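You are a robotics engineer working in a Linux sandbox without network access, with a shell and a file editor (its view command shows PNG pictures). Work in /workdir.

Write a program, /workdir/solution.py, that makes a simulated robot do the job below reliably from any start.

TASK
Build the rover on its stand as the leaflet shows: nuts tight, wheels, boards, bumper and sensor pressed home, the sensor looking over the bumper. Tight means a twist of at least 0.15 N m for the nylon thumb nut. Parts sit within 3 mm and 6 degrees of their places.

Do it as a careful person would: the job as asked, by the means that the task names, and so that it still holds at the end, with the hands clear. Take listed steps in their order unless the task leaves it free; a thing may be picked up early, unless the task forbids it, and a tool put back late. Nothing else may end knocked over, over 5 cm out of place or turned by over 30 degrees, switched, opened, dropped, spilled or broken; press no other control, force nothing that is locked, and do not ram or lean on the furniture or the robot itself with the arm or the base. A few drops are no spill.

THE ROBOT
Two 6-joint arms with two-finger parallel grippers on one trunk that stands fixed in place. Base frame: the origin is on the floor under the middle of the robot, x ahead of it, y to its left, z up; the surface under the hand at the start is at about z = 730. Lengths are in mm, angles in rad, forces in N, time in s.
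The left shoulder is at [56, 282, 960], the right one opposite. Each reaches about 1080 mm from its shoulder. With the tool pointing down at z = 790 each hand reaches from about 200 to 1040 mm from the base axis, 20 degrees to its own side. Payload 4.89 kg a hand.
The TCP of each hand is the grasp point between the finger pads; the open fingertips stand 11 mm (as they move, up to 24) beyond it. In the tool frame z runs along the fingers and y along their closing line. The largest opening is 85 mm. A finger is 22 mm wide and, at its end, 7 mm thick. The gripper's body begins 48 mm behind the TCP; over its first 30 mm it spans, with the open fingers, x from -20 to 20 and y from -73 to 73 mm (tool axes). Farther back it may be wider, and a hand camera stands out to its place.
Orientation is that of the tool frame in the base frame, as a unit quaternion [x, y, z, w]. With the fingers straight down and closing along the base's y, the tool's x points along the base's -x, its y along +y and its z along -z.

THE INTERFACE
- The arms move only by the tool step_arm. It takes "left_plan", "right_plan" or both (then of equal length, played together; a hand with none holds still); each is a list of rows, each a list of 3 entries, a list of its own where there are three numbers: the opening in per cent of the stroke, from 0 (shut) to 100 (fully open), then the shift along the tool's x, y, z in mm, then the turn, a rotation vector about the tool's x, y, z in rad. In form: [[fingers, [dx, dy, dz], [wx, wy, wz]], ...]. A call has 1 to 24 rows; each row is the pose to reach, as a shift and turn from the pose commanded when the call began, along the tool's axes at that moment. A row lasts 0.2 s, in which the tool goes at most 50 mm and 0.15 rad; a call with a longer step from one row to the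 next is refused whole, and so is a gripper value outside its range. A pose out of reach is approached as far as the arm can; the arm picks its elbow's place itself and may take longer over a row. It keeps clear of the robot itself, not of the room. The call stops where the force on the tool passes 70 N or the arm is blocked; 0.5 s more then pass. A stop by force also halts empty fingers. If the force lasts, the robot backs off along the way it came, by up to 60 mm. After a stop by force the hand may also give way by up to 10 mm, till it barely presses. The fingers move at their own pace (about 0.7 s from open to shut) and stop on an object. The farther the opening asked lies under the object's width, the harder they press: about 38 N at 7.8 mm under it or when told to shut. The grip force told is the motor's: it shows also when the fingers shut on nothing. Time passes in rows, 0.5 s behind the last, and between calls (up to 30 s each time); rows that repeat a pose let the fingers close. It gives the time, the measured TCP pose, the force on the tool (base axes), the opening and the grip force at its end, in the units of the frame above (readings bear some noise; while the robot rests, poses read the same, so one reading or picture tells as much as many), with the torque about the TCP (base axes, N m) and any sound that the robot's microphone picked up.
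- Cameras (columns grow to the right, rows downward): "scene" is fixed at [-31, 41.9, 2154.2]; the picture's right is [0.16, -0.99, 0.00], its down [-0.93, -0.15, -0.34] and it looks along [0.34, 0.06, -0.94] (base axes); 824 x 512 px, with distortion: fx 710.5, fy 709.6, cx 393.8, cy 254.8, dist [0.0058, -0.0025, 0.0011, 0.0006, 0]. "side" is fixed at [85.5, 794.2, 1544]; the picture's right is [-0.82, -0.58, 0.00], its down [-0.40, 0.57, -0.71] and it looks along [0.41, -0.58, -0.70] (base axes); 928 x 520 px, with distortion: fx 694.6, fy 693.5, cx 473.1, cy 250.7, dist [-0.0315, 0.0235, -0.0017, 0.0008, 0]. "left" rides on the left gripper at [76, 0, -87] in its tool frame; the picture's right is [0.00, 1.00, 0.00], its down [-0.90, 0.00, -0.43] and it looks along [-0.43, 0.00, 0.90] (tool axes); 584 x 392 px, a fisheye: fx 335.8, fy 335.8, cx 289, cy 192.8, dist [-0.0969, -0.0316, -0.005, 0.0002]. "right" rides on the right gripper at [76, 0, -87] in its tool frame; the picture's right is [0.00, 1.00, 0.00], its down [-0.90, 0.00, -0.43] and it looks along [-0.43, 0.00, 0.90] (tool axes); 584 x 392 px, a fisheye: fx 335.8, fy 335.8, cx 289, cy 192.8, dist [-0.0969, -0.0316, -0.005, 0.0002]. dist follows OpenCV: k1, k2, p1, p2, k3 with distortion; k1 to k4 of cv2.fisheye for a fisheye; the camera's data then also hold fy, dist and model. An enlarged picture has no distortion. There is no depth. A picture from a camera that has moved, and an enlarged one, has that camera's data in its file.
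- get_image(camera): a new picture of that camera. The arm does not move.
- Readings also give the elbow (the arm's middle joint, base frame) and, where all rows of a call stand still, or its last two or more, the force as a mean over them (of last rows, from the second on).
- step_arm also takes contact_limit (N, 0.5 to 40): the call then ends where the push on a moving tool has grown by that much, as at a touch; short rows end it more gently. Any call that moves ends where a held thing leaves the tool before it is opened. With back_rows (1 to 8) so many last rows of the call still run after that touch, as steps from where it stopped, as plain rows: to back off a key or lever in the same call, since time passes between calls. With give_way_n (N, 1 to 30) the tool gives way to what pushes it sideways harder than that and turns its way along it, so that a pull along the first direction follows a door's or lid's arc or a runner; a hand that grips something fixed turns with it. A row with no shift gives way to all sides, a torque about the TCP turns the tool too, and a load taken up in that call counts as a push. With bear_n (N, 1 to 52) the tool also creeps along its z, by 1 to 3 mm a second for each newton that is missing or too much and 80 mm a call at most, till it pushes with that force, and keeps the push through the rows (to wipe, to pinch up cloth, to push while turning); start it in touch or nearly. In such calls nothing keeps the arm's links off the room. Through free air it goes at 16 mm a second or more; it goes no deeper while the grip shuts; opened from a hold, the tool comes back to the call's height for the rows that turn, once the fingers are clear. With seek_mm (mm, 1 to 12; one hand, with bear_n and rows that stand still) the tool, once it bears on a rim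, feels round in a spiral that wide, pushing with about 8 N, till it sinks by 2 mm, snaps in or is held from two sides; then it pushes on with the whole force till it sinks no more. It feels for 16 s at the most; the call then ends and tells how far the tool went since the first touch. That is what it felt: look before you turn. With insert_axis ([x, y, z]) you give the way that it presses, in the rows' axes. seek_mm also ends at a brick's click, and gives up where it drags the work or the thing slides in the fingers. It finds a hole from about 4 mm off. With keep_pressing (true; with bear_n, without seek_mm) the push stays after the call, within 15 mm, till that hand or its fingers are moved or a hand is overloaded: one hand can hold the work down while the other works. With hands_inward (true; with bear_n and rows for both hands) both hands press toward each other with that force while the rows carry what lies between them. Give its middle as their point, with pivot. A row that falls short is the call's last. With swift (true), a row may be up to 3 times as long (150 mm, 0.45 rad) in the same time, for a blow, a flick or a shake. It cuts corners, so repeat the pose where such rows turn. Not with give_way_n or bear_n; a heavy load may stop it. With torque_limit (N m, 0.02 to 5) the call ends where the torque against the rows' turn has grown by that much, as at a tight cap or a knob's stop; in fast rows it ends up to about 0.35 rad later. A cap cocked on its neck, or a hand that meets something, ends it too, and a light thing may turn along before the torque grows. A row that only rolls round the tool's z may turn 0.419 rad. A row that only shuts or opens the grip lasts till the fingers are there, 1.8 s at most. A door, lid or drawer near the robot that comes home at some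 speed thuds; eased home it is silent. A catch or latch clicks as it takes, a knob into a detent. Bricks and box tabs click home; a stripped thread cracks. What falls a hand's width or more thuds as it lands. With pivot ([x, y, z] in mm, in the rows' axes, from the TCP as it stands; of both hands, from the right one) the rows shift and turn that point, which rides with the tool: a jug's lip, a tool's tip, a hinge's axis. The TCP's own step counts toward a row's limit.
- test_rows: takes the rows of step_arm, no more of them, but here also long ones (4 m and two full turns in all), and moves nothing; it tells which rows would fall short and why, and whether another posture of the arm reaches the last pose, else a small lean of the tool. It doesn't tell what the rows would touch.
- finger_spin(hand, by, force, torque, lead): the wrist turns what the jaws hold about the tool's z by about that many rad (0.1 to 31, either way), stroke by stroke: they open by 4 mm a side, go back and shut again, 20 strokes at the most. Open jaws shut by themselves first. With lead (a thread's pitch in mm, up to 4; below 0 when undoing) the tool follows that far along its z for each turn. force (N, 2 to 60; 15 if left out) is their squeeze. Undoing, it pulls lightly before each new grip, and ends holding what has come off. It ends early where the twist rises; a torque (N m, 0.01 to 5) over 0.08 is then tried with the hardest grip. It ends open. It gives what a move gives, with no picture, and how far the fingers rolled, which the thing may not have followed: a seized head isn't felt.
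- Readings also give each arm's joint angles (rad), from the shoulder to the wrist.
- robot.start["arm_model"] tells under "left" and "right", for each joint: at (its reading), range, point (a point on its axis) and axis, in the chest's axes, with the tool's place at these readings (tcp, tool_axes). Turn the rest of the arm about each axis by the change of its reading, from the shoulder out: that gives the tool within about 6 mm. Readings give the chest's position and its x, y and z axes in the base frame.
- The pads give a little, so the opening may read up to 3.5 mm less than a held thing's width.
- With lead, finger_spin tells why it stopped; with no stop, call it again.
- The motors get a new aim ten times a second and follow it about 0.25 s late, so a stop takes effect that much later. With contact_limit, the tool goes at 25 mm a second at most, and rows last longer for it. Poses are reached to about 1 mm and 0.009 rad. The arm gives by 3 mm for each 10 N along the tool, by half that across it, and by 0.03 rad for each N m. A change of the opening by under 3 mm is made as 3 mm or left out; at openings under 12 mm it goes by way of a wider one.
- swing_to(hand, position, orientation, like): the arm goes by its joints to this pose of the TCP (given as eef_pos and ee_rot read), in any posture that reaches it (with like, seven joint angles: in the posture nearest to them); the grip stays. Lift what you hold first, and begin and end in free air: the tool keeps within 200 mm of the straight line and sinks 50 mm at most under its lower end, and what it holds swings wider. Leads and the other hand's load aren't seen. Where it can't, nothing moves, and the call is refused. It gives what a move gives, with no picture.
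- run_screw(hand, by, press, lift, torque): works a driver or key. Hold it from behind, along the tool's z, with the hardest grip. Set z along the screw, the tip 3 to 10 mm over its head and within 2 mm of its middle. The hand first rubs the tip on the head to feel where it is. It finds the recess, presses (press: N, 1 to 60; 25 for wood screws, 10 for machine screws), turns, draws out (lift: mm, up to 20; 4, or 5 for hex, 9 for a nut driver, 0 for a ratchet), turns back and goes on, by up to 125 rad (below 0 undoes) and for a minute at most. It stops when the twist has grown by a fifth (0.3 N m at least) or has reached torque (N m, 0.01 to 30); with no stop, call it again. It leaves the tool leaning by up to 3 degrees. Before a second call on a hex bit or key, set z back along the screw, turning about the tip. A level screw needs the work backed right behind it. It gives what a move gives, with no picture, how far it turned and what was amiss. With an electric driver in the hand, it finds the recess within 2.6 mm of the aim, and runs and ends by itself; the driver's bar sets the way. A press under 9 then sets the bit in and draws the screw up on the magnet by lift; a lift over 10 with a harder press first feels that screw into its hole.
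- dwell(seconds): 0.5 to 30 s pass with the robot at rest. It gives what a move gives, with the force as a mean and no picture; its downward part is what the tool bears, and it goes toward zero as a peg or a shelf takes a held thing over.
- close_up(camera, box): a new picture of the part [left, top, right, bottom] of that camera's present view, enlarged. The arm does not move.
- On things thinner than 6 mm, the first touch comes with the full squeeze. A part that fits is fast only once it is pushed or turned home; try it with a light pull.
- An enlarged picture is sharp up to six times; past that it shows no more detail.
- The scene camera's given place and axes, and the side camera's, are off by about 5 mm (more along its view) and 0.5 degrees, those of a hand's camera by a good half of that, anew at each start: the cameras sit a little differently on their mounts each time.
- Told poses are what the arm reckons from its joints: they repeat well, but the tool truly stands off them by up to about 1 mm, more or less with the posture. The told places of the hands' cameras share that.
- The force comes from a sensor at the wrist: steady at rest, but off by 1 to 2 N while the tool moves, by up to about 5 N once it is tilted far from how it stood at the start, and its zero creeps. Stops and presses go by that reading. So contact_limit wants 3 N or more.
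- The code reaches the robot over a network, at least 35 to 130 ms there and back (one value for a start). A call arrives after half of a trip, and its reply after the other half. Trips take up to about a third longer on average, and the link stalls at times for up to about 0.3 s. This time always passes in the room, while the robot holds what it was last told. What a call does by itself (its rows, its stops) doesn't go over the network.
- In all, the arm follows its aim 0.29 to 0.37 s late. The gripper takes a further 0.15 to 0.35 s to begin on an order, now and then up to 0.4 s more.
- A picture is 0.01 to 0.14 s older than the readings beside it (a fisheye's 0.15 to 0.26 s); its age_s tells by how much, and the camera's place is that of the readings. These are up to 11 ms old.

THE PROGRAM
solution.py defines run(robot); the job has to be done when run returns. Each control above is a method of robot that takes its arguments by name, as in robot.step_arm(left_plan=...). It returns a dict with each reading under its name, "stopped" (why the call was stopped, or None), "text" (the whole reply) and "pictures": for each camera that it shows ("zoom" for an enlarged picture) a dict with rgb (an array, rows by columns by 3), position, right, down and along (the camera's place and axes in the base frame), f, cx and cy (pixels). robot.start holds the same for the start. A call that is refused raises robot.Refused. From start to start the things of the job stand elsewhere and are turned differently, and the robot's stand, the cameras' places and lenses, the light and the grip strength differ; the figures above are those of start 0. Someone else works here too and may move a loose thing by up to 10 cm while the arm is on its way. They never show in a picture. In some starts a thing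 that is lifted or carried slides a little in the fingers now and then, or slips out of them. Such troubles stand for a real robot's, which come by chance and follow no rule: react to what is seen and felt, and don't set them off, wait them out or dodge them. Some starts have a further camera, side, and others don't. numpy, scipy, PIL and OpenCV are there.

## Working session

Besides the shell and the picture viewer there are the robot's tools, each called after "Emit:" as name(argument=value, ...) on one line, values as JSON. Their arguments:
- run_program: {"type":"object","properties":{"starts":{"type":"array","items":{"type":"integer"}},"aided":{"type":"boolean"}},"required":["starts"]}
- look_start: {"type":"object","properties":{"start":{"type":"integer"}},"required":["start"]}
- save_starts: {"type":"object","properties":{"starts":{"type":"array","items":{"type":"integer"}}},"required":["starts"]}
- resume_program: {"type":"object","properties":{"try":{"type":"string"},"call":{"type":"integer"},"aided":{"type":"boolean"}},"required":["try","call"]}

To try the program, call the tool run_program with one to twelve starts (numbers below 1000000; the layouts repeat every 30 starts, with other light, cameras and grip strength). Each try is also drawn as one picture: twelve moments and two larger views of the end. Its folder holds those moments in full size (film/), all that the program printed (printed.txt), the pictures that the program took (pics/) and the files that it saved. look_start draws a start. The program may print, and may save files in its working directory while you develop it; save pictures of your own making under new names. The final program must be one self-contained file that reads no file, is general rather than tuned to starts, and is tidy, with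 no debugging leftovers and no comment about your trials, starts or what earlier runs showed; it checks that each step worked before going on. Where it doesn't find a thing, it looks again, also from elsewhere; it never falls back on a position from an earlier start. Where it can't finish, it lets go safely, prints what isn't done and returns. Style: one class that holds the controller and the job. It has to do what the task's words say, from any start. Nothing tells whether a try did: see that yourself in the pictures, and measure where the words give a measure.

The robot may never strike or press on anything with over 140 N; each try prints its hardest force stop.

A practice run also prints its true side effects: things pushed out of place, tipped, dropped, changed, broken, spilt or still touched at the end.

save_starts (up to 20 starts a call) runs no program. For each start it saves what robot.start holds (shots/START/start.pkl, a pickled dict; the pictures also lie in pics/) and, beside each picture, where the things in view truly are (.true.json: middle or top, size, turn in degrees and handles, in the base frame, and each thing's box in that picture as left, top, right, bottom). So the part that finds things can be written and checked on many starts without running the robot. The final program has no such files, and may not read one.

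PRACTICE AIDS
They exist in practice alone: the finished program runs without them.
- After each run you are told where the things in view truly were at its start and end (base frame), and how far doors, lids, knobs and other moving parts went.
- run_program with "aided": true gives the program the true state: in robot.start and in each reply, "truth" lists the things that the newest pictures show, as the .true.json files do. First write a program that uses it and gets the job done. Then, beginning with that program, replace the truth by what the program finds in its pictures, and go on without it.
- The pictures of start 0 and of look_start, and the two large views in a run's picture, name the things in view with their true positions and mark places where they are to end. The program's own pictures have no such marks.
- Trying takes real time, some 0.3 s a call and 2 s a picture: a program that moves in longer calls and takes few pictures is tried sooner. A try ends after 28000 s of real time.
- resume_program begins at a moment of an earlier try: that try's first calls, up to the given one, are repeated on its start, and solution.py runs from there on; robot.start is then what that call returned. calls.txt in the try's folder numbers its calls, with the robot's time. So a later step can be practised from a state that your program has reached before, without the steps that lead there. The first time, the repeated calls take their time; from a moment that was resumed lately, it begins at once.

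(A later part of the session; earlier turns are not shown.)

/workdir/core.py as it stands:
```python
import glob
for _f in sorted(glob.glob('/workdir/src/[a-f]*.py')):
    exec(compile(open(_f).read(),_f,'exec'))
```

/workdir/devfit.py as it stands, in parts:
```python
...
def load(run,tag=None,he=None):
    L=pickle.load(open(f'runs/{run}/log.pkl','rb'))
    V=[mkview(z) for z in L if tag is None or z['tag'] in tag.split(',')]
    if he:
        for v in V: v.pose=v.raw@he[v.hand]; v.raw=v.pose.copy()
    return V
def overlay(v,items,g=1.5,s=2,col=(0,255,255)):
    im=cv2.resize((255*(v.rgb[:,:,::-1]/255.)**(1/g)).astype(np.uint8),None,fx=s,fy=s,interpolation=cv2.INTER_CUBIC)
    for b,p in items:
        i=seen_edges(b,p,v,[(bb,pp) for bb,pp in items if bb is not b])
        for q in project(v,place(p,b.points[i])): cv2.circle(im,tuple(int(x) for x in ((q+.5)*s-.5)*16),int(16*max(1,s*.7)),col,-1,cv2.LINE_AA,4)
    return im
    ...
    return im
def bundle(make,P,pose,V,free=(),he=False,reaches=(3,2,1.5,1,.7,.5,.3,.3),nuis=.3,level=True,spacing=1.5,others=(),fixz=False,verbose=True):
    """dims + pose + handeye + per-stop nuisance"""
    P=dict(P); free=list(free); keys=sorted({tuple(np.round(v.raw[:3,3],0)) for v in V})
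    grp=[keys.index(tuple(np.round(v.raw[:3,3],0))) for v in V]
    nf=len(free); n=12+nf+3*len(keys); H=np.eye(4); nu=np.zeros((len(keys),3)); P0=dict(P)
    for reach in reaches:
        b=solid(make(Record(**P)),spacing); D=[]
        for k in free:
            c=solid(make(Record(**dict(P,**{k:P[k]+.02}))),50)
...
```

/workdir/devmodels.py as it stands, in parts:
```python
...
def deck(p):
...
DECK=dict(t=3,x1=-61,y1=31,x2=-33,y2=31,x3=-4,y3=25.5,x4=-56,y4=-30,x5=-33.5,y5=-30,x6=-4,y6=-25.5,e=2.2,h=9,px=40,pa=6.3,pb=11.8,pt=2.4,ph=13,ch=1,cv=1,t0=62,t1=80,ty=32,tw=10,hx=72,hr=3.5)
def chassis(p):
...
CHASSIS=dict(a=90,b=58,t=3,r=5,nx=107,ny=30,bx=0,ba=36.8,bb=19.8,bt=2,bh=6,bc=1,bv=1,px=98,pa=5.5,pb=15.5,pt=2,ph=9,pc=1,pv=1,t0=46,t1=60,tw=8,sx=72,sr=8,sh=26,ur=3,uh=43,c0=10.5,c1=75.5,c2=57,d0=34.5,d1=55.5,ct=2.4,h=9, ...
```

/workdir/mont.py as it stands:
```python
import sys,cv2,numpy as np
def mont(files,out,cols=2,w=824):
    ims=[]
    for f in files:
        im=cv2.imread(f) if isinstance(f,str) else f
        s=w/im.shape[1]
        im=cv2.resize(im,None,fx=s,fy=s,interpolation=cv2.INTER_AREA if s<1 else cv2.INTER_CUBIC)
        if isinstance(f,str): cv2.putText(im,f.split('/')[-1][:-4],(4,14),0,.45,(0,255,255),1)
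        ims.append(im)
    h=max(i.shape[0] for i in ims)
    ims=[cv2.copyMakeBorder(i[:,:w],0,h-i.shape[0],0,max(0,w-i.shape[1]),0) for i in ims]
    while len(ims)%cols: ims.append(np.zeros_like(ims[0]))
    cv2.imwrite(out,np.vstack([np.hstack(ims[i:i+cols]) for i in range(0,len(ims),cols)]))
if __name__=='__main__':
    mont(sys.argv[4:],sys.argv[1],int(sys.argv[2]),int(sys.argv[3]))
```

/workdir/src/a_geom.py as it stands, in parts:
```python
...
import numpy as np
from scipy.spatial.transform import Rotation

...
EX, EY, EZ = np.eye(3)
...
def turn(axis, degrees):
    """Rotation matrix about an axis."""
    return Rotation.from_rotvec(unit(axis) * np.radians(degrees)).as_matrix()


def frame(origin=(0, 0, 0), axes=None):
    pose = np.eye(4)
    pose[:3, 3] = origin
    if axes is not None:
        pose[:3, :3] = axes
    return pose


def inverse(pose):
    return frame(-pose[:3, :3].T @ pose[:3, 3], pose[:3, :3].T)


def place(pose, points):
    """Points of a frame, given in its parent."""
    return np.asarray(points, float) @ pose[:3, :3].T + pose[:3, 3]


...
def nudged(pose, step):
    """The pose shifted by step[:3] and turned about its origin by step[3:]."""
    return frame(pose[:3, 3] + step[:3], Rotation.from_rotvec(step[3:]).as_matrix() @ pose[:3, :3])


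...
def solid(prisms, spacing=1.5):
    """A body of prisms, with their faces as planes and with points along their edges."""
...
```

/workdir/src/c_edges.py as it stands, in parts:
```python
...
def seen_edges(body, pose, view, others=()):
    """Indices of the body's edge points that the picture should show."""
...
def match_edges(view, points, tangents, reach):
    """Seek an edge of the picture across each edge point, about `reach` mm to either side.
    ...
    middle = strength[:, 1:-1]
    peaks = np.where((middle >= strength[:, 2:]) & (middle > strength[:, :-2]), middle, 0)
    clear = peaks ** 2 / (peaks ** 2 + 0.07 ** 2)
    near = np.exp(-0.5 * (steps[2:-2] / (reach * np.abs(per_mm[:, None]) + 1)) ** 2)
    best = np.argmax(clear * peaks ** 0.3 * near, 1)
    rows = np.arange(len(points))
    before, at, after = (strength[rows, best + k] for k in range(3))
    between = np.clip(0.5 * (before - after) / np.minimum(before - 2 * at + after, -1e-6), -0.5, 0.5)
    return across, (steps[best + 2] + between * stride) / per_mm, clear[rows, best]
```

View /workdir/v/a.png

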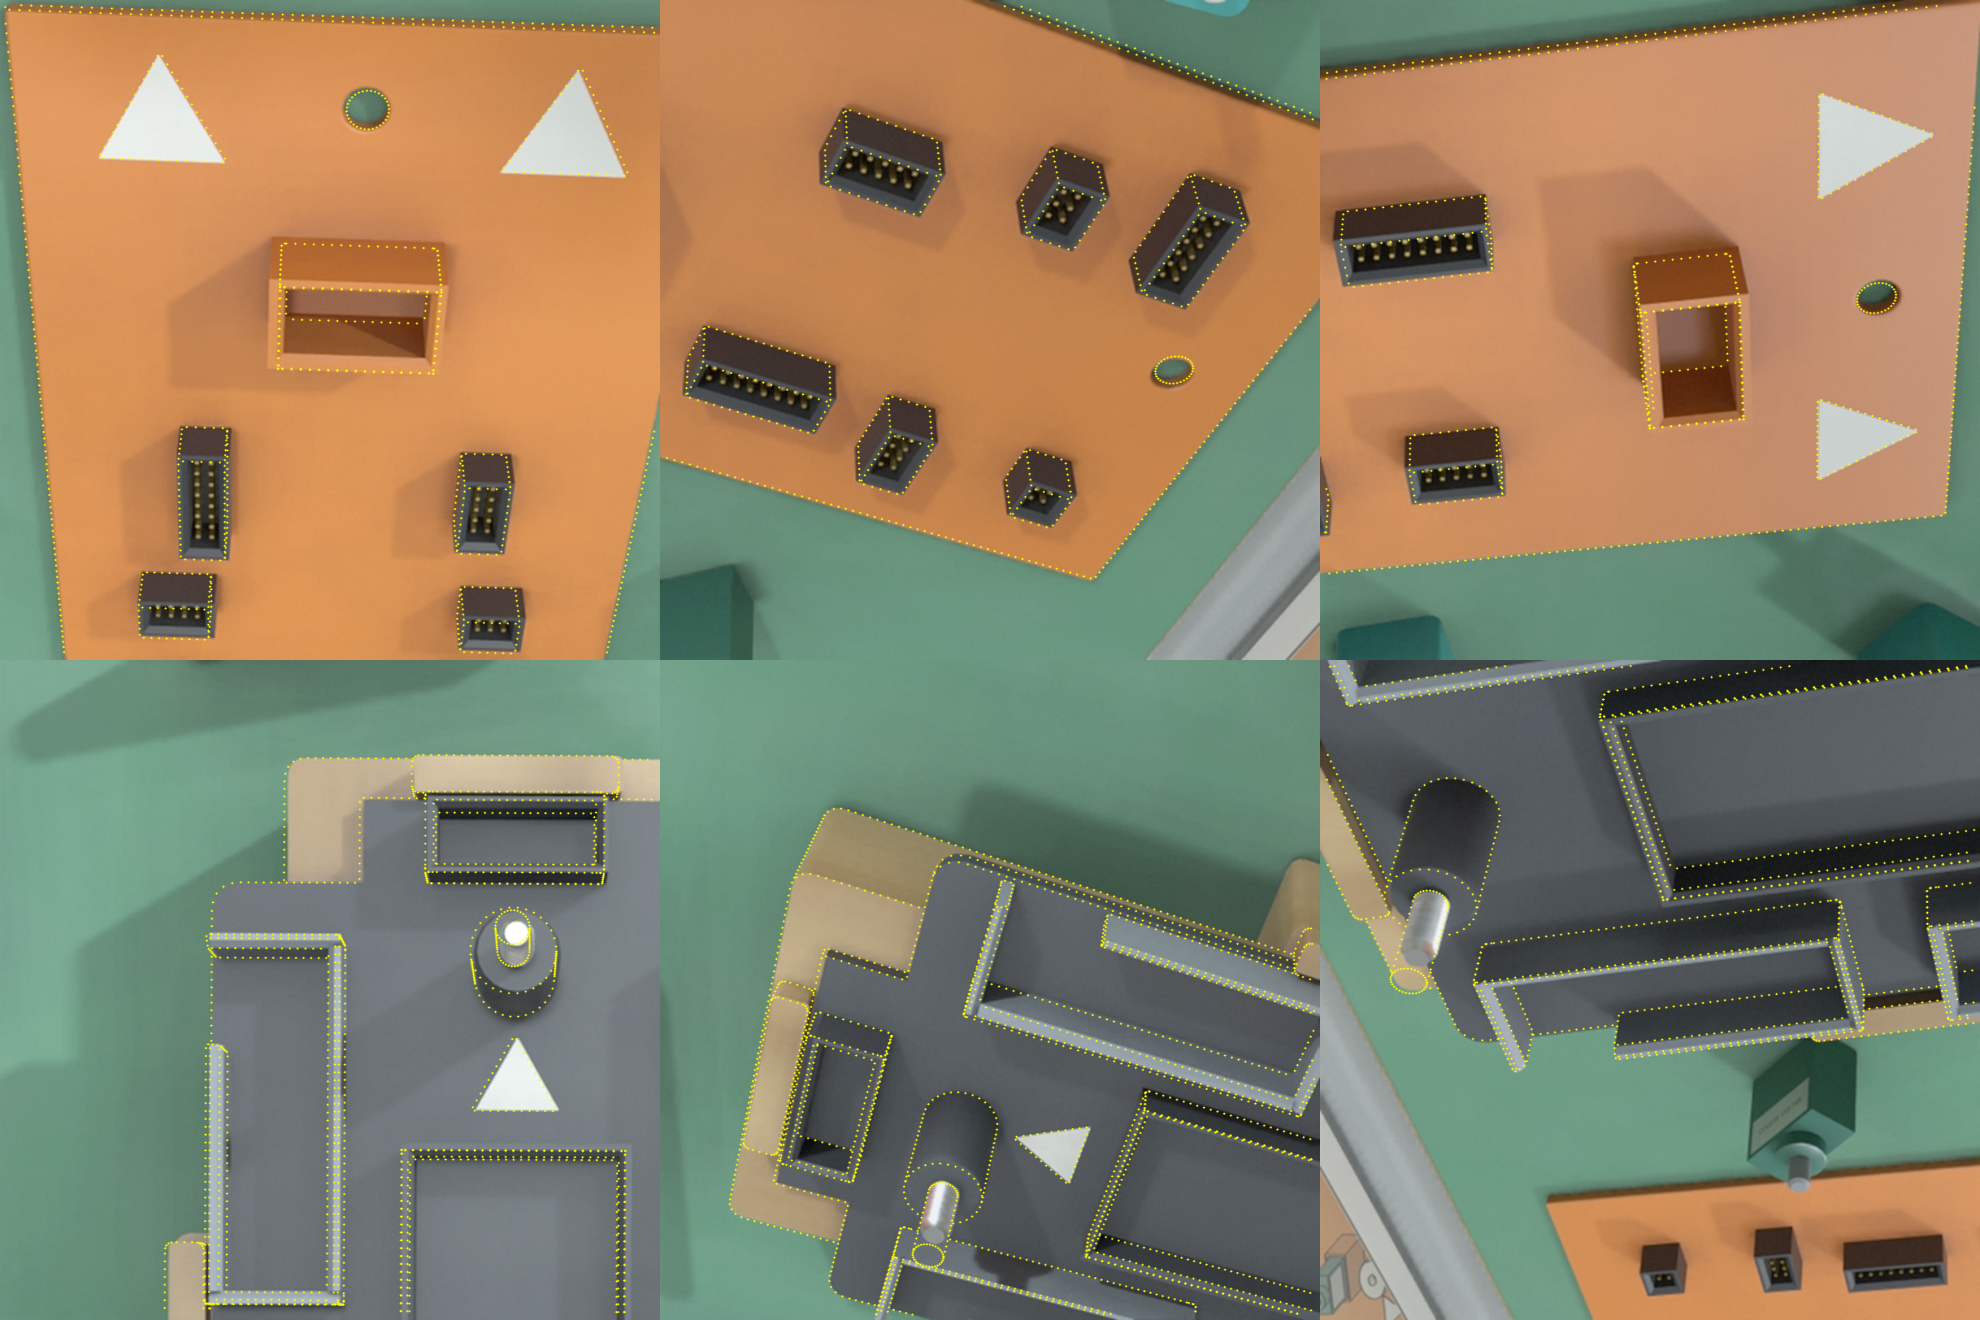

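```bash
cd /workdir; python3 - <<'E'
import re
s=open('devfit.py').read()
s=s[:s.index('def bundle')]+'''def bundle(make,P,pose,V,free=(),he=False,reaches=(3,2,1.5,1,.7,.5,.3,.3),nuis=.3,nrot=1e-5,level=True,spacing=1.5,others=(),fixz=False,verbose=True,keep=False,fixpose=False):
    """dims + pose + handeye + per-stop nuisance (about the object)"""
    P=dict(P); free=list(free); keys=sorted({tuple(np.round(v.raw[:3,3],0)) for v in V})
    grp=[keys.index(tuple(np.round(v.raw[:3,3],0))) for v in V]
    nf=len(free); n=12+nf+6*len(keys); H=np.eye(4); nu=np.zeros((len(keys),6)); C=frame(pose[:3,3]); Ci=inverse(C)
    cam=lambda v,k: nudged(C,nu[k])@Ci@v.raw@H
    for reach in reaches:
        b=solid(make(Record(**P)),spacing); D=[]
        for k in free:
            c=solid(make(Record(**dict(P,**{k:P[k]+.02}))),50)
            D.append((c.starts[b.edge]+b.share[:,None]*(c.stops-c.starts)[b.edge]-b.points)/.02@pose[:3,:3].T)
        A=np.zeros((n,n)); g=np.zeros(n); res=[]
        for v,k in zip(V,grp):
            v.pose=cam(v,k)
            i=seen_edges(b,pose,v,others)
            if len(i)<5: continue
            p=place(pose,b.points[i]); a,d,c=match_edges(v,p,b.tangents[i]@pose[:3,:3].T,reach)
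            w=c*b.stretch[i]/(1+(d/(reach*.8))**2)
            J=np.zeros((len(i),n)); J[:,:3]=a; J[:,3:6]=np.cross(p-pose[:3,3],a)
            R=v.pose[:3,:3]; J[:,6:9]=-a@R; J[:,9:12]=-np.cross(p-v.pose[:3,3],a)@R
            for j in range(nf): J[:,12+j]=np.sum(D[j][i]*a,1)
            J[:,12+nf+6*k:18+nf+6*k]=-np.c_[a,np.cross(p-C[:3,3],a)]
            A+=J.T@(J*w[:,None]); g+=J.T@(w*d); res.append(np.c_[d,c])
        pr=np.full(n,1e-3); pr[3:5]=1e12 if level else 1e-3; pr[6:12]=1e-2 if he else 1e14; pr[12:12+nf]=.5
        if fixz: pr[2]=1e12
        if fixpose: pr[:6]=1e12
        pr[12+nf:]=np.tile([1/nuis**2]*3+[1/nrot**2]*3,len(keys)); g[12+nf:]-=pr[12+nf:]*nu.ravel()
        x=np.linalg.solve(A+np.diag(pr),g)
        pose=nudged(pose,x[:6]); H=H@nudged(np.eye(4),x[6:12]); nu+=x[12+nf:].reshape(-1,6)
        for j,k in enumerate(free): P[k]+=x[12+j]
    for v,k in zip(V,grp): v.pose=cam(v,k)
    if keep:
        for v in V: v.raw=v.pose.copy()
    res=np.vstack(res)
    if verbose:
        print('pose',pose[:3,3],Rotation.from_matrix(pose[:3,:3]).as_euler('xyz',degrees=True),'med',np.median(abs(res[res[:,1]>.5,0])).round(3),'inl',np.mean((abs(res[:,0])<.25)&(res[:,1]>.5)).round(2),'nuis',nu.std(0)*[1,1,1,57,57,57])
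        if he: print('he',H[:3,3],np.degrees(Rotation.from_matrix(H[:3,:3]).as_rotvec()))
        if free: print({k:round(float(P[k]),2) for k in free})
    return P,pose,H
'''
open('devfit.py','w').write(s)
E
python3 - <<'E'
from devmodels import *
V=load('006_start0','deck')
pose=frame([608.8,291.8,744],turn(EZ,177.3))
def d0(p):
    L=deck(p); return [L[0]]+L[-4:]
P=dict(DECK,t=2.5)
P,pose,H=bundle(d0,P,pose,V,he=True,reaches=(4,4,3,3,2,2,1.5,1,1,.5),nuis=.3,nrot=.001)
P,pose,H=bundle(d0,P,pose,V,free='t t0 t1 ty tw hx hr'.split(),he=True,reaches=(4,4,3,3,2,2,1.5,1,1,.5,.5,.3,.3,.3),nuis=.5,nrot=.002,keep=True)
pickle.dump(dict(left=H),open('he0.pkl','wb'))
P.update(pt=2.6,ph=13,h=9,e=2.3)
P,pose,H=bundle(deck,P,pose,V,free=[k for k in P if k not in 't t0 t1 ty tw hx hr'.split()],reaches=(1,1,.7,.7,.5,.5,.3,.3,.3),nuis=.001,fixpose=True)
pickle.dump(P,open('P_deck.pkl','wb'))
b=solid(deck(Record(**P)))
ims=[overlay(V[i],[(b,pose)]) for i in (4,8,19)]
V=load('006_start0','chassis',pickle.load(open('he0.pkl','rb')))
pose=frame([588.5,85,774],turn(EZ,179))
def c0(p):
    L=chassis(p); return [x for x in L if x[0] in('white',)]+L[:2]+L[-5:]
P=dict(CHASSIS,kh=3,uh=38,sh=24,h=10)
P,pose,H=bundle(c0,P,pose,V,reaches=(3,3,2,2,1.5,1,1),spacing=3,nuis=1,nrot=.004,keep=True)
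P,pose,H=bundle(chassis,P,pose,V,free=[k for k in P if k!='sx'],reaches=(1.5,1,1,.7,.7,.5,.5,.3,.3,.3),spacing=2,nuis=1,nrot=.01,keep=True)
pickle.dump(P,open('P_chassis.pkl','wb')); pickle.dump((V,pose),open('/tmp/chV.pkl','wb'))
b=solid(chassis(Record(**P)))
ims+=[overlay(V[i],[(b,pose)]) for i in (1,12,34)]
mont(ims,'v/a.png',3,660)
E
```

```text
pose [608.88 291.81 744.23] [ -0.    -0.   177.46] med 0.175 inl 0.64 nuis [0.23 0.54 0.27 0.01 0.01 0.04]
he [-1.44  2.61  2.95] [ 0.06 -0.18  0.06]
pose [608.76 291.88 743.01] [ -0.    -0.   177.61] med 0.117 inl 0.73 nuis [0.29 0.66 0.31 0.06 0.05 0.06]
he [-1.93  3.87  4.33] [ 0.36 -0.09 -0.05]
{'t': 0.51, 't0': 61.8, 't1': 80.07, 'ty': 31.97, 'tw': 10.16, 'hx': 71.79, 'hr': 3.24}
pose [608.76 291.88 743.01] [ -0.    -0.   177.61] med 0.152 inl 0.63 nuis [0. 0. 0. 0. 0. 0.]
{'x1': -61.4, 'y1': 31.03, 'x2': -32.45, 'y2': 31.1, 'x3': -4.02, 'y3': 25.64, 'x4': -56.45, 'y4': -29.8, 'x5': -33.49, 'y5': -29.76, 'x6': -4.04, 'y6': -25.23, 'e': 2.08, 'h': 8.66, 'px': 39.88, 'pa': 6.27, 'pb': 11.71, 'pt': 2.38, 'ph': 12.75, 'ch': -0.03, 'cv': -0.19}
pose [588.53  85.29 774.98] [  0.     0.   179.66] med 0.424 inl 0.31 nuis [0.99 0.68 1.61 0.54 0.65 0.19]
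pose [588.74  85.51 773.33] [  0.     0.   179.67] med 0.158 inl 0.59 nuis [0.87 0.53 1.45 0.7  0.4  0.16]
{'a': 90.03, 'b': 59.07, 't': 2.69, 'r': 5.59, 'nx': 106.12, 'ny': 30.0, 'bx': -0.6, 'ba': 38.03, 'bb': 20.91, 'bt': 0.13, 'bh': 5.99, 'bc': -0.21, 'bv': 3.1, 'px': 97.44, 'pa': 6.21, 'pb': 15.55, 'pt': 1.32, 'ph': 8.46, 'pc': 1.28, 'pv': 1.78, 't0': 45.89, 't1': 60.33, 'tw': 8.28, 'sr': 7.8, 'sh': 23.58, 'ur': 2.95, 'uh': 35.67, 'c0': 10.61, 'c1': 75.36, 'c2': 56.99, 'd0': 35.59, 'd1': 55.32, 'ct': 2.44, 'h': 9.95, 'ch': 2.54, 'cv': 1.17, 'w0': -98.99, 'w1': 115.03, 'wy': 45.06, 'wz': 31.01, 'wr': 3.52, 'ka': 20.11, 'k0': 59.66, 'k1': 66.83, 'kh': 3.01, 'f0': 106.63, 'f1': 113.93, 'fa': 20.01, 'g0': -97.81, 'g1': -90.59}
```

View /workdir/v/a.png

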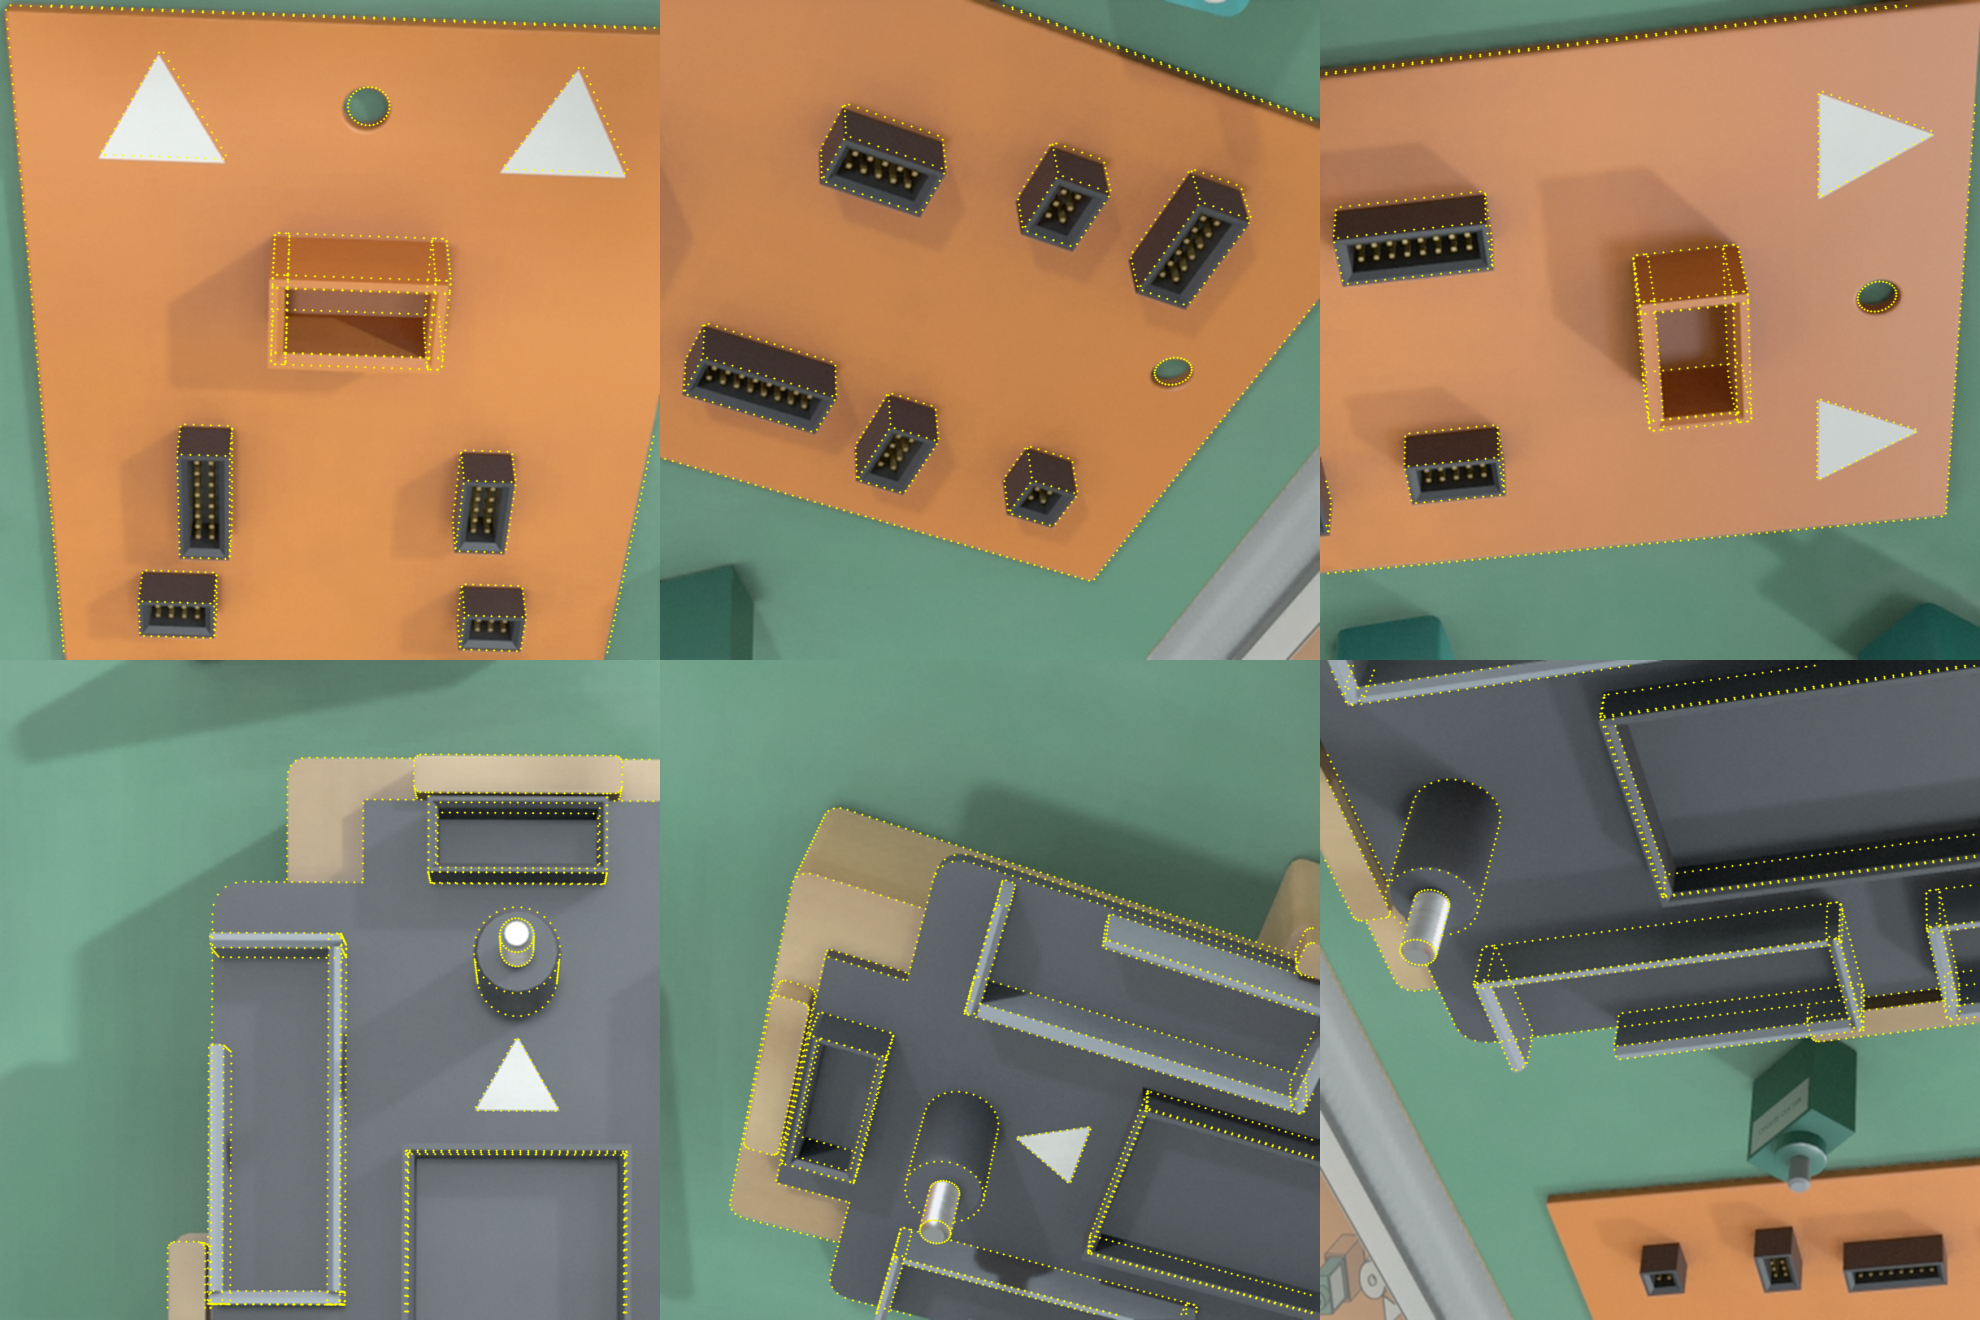

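```bash
cd /workdir; python3 - <<'E'
s=open('src/c_edges.py').read()
s=s.replace('''    return across, (steps[best + 2] + between * stride) / per_mm, clear[rows, best]
''','''    found = steps[best + 2] + between * stride

    # An edge of the picture belongs to the nearest edge of the solid that runs its way.
    spot = pixels + normal * found[:, None]
    rivals = cKDTree(pixels).query(spot, k=list(range(1, min(5, len(points)) + 1)))[1]
    away = np.abs(np.sum((spot[:, None] - pixels[rivals]) * normal[rivals], 2))
    parallel = np.abs(np.sum(along[rivals] * along[:, None], 2)) > 0.95
    taken = np.any(parallel & (away < np.abs(found[:, None]) - 1.0), 1)
    return across, found / per_mm, clear[rows, best] * ~taken
''')
open('src/c_edges.py','w').write(s)
s=open('src/a_geom.py').read()
s=s.replace("from scipy.spatial.transform","from scipy.spatial import cKDTree\nfrom scipy.spatial.transform")
open('src/a_geom.py','w').write(s)
E
python3 - <<'E'
from devmodels import *
V=load('006_start0','deck')
pose=frame([608.8,291.8,744],turn(EZ,177.5))
def d0(p):
    L=deck(p); return [L[0]]+L[-4:]
P=dict(DECK,t=3)
P,pose,H=bundle(d0,P,pose,V,he=True,reaches=(4,4,3,3,2,2,1.5,1,1,.5),nuis=.3,nrot=.001)
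P,pose,H=bundle(d0,P,pose,V,free='t t0 t1 ty tw hx hr'.split(),he=True,reaches=(4,4,3,3,2,2,1.5,1,1,.5,.5,.3,.3,.3),nuis=.5,nrot=.002,keep=True)
pickle.dump(dict(left=H),open('he0.pkl','wb'))
P.update(pt=2.6,ph=13,h=9,e=2.3)
P,pose,H=bundle(deck,P,pose,V,free=[k for k in P],reaches=(.7,.7,.5,.5,.3,.3,.3,.2,.2),nuis=1,nrot=.01,fixpose=True,keep=True)
pickle.dump(P,open('P_deck.pkl','wb')); pickle.dump((V,pose),open('/tmp/dkV.pkl','wb'))
b=solid(deck(Record(**P)))
ims=[overlay(V[i],[(b,pose)]) for i in (4,8,19)]
V,pose=pickle.load(open('/tmp/chV.pkl','rb'))
P=dict(CHASSIS,kh=3,uh=36,sh=24,h=10,b=59,nx=106,px=97.5,c0=10.5,c1=75.5,d0=35.5,d1=55.5,w0=-99,k0=59.6,k1=66.8,f0=106.6,f1=113.8,g0=-97.8,g1=-90.6,ph=8.5,ba=36.6,bb=19.6,bt=2.4,pa=5.3,pb=15.3)
P,pose,H=bundle(chassis,P,pose,V,reaches=(1,.7,.5,.5,.3),spacing=2,nuis=1,nrot=.01,keep=True)
P,pose,H=bundle(chassis,P,pose,V,free=[k for k in P if k!='sx'],reaches=(.7,.7,.5,.5,.3,.3,.3,.2,.2),spacing=2,nuis=1,nrot=.01,keep=True)
pickle.dump(P,open('P_chassis.pkl','wb')); pickle.dump((V,pose),open('/tmp/chV.pkl','wb'))
b=solid(chassis(Record(**P)))
ims+=[overlay(V[i],[(b,pose)]) for i in (1,12,34)]
mont(ims,'v/a.png',3,660)
E
```

```text
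pose [608.91 291.8  744.46] [ -0.    -0.   177.58] med 0.167 inl 0.63 nuis [0.23 0.54 0.28 0.01 0.01 0.04]
he [-1.81  2.4   2.69] [ 0.01 -0.11 -0.05]
pose [608.89 291.84 744.2 ] [ -0.    -0.   177.76] med 0.107 inl 0.76 nuis [0.24 0.62 0.31 0.03 0.03 0.06]
he [-2.06  2.62  3.06] [ 0.06 -0.06 -0.2 ]
{'t': 2.09, 't0': 61.83, 't1': 80.19, 'ty': 31.97, 'tw': 10.21, 'hx': 71.84, 'hr': 3.32}
pose [608.89 291.84 744.2 ] [ -0.    -0.   177.76] med 0.1 inl 0.72 nuis [0.06 0.24 0.23 0.17 0.1  0.05]
{'t': 2.19, 'x1': -61.49, 'y1': 31.0, 'x2': -32.5, 'y2': 31.07, 'x3': -4.01, 'y3': 25.63, 'x4': -56.47, 'y4': -29.95, 'x5': -33.48, 'y5': -29.93, 'x6': -4.01, 'y6': -25.37, 'e': 2.12, 'h': 8.21, 'px': 39.94, 'pa': 6.22, 'pb': 11.66, 'pt': 2.51, 'ph': 13.05, 'ch': 1.02, 'cv': 1.02, 't0': 61.83, 't1': 80.23, 'ty': 31.98, 'tw': 10.23, 'hx': 71.84, 'hr': 3.33}
pose [588.79  85.54 772.98] [  0.     0.   179.69] med 0.151 inl 0.57 nuis [0.27 0.2  0.44 0.13 0.22 0.09]
pose [588.74  85.54 773.05] [  0.     0.   179.68] med 0.109 inl 0.64 nuis [0.11 0.08 0.2  0.1  0.11 0.04]
{'a': 90.03, 'b': 59.05, 't': 2.86, 'r': 5.43, 'nx': 106.06, 'ny': 30.0, 'bx': -0.18, 'ba': 36.63, 'bb': 19.56, 'bt': 2.22, 'bh': 6.23, 'bc': 1.0, 'bv': 0.63, 'px': 97.02, 'pa': 5.21, 'pb': 15.2, 'pt': 1.87, 'ph': 8.96, 'pc': 0.95, 'pv': 1.03, 't0': 45.93, 't1': 60.34, 'tw': 8.27, 'sr': 7.85, 'sh': 23.76, 'ur': 2.98, 'uh': 35.53, 'c0': 10.64, 'c1': 75.4, 'c2': 56.98, 'd0': 35.64, 'd1': 55.39, 'ct': 2.49, 'h': 10.02, 'ch': 1.06, 'cv': 1.37, 'w0': -99.09, 'w1': 115.08, 'wy': 45.09, 'wz': 31.05, 'wr': 3.5, 'ka': 20.12, 'k0': 59.7, 'k1': 66.93, 'kh': 2.95, 'f0': 106.67, 'f1': 113.87, 'fa': 20.04, 'g0': -97.87, 'g1': -90.64}
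```

View /workdir/v/a.png

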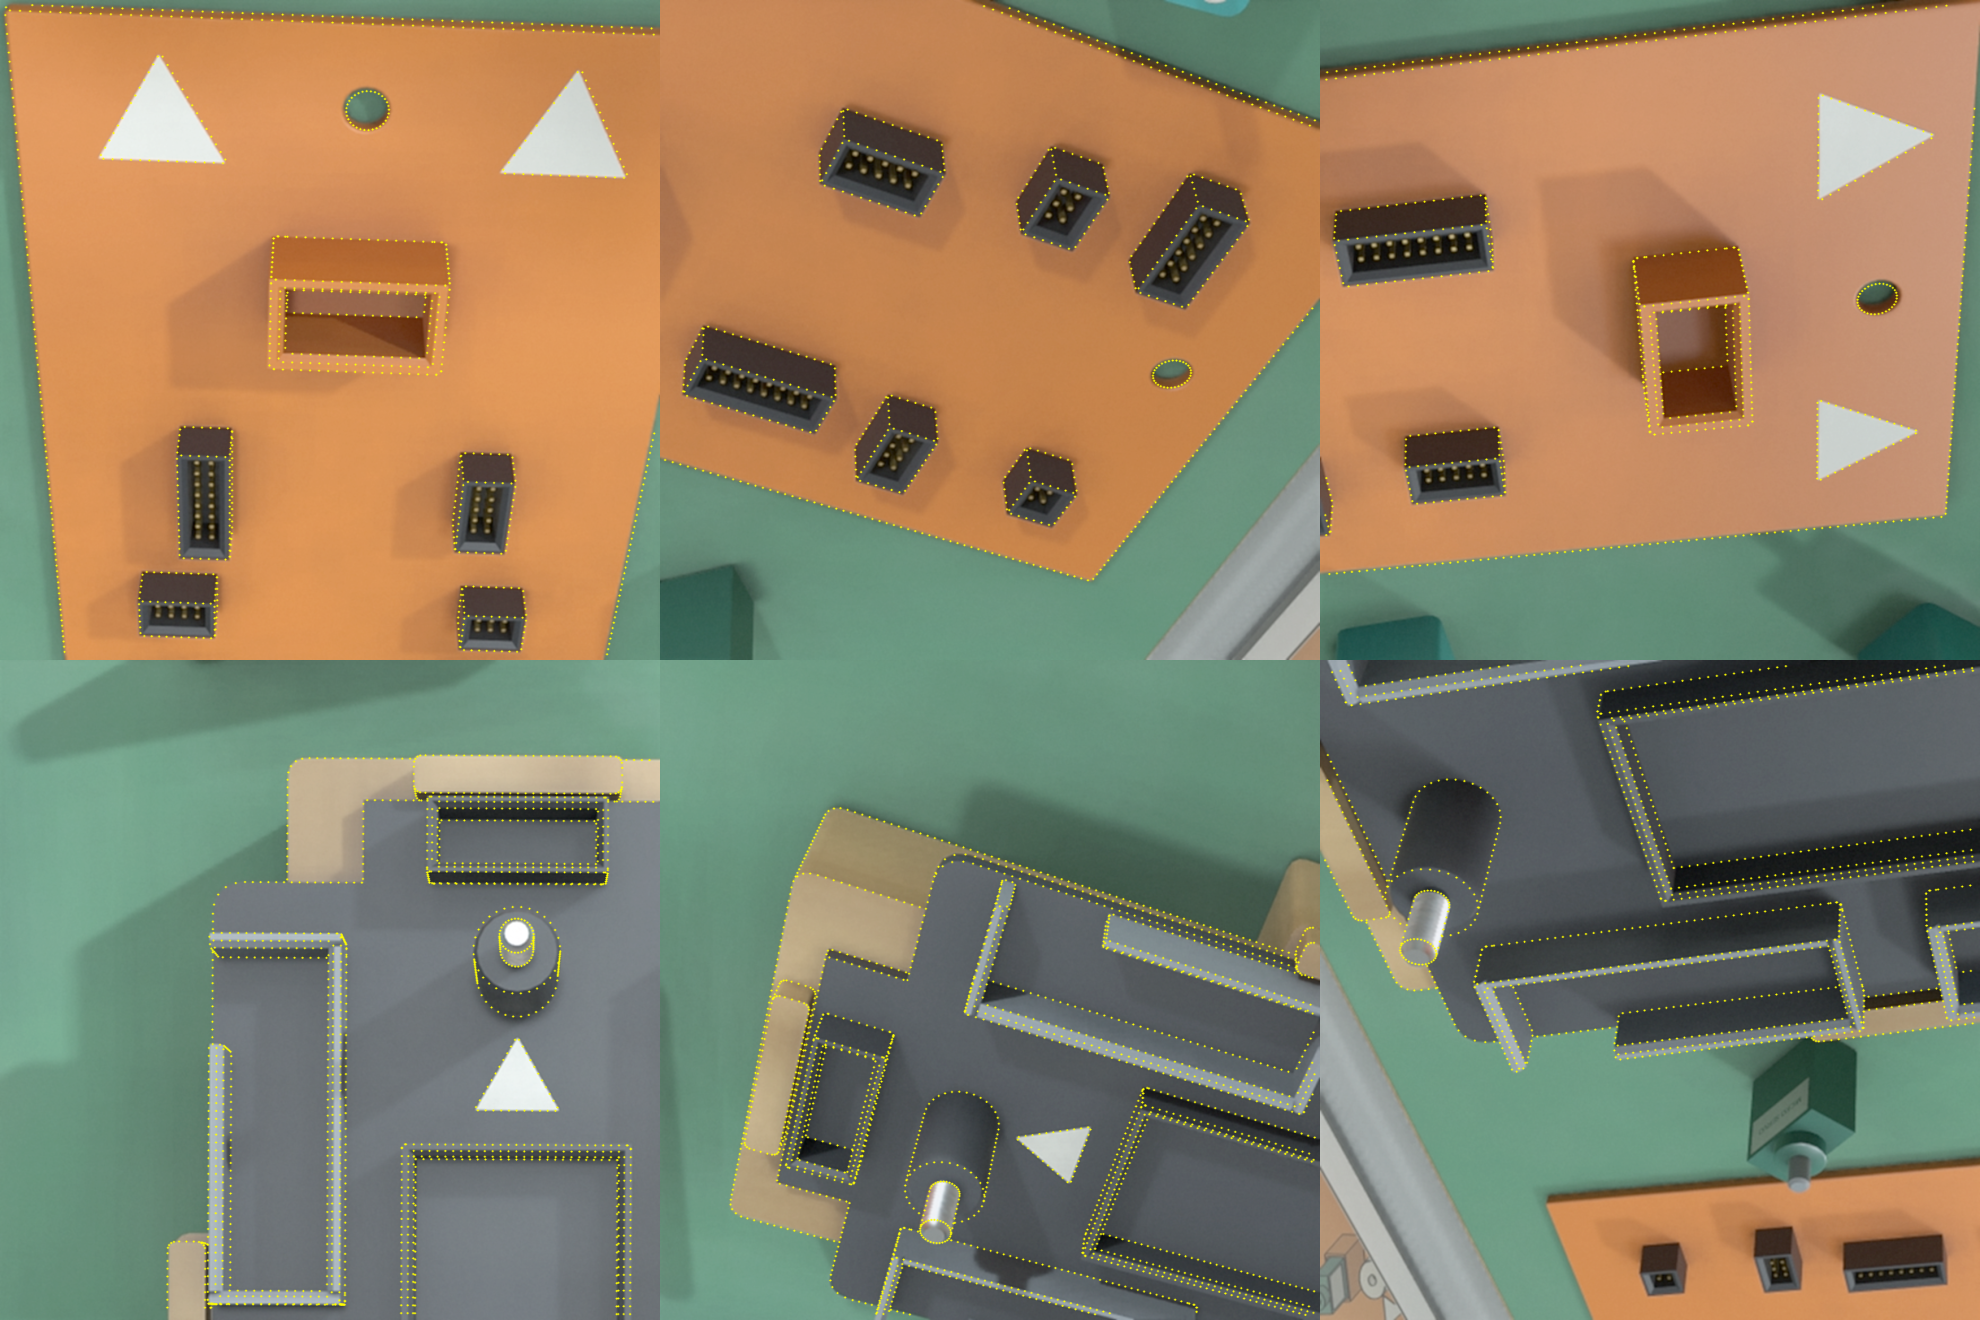

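```bash
cd /workdir; python3 - <<'E'
from devmodels import *
ims=[]
for tag,idx in [('motor',(0,1,2,5)),('servo',(0,2,5,3)),('nut',(0,1,2,5)),('sensor',(0,2,3,5)),('bumper',(0,1,2,3)),('wheel',(0,1)),('battery',(0,2))]:
    V=load('006_start0',tag)
    ims+=[(255*(V[i].rgb[:,:,::-1]/255.)**(1/1.4)).astype(np.uint8) for i in idx]
mont(ims,'v/a.png',6,330)
E
```

```text
(no output)
```

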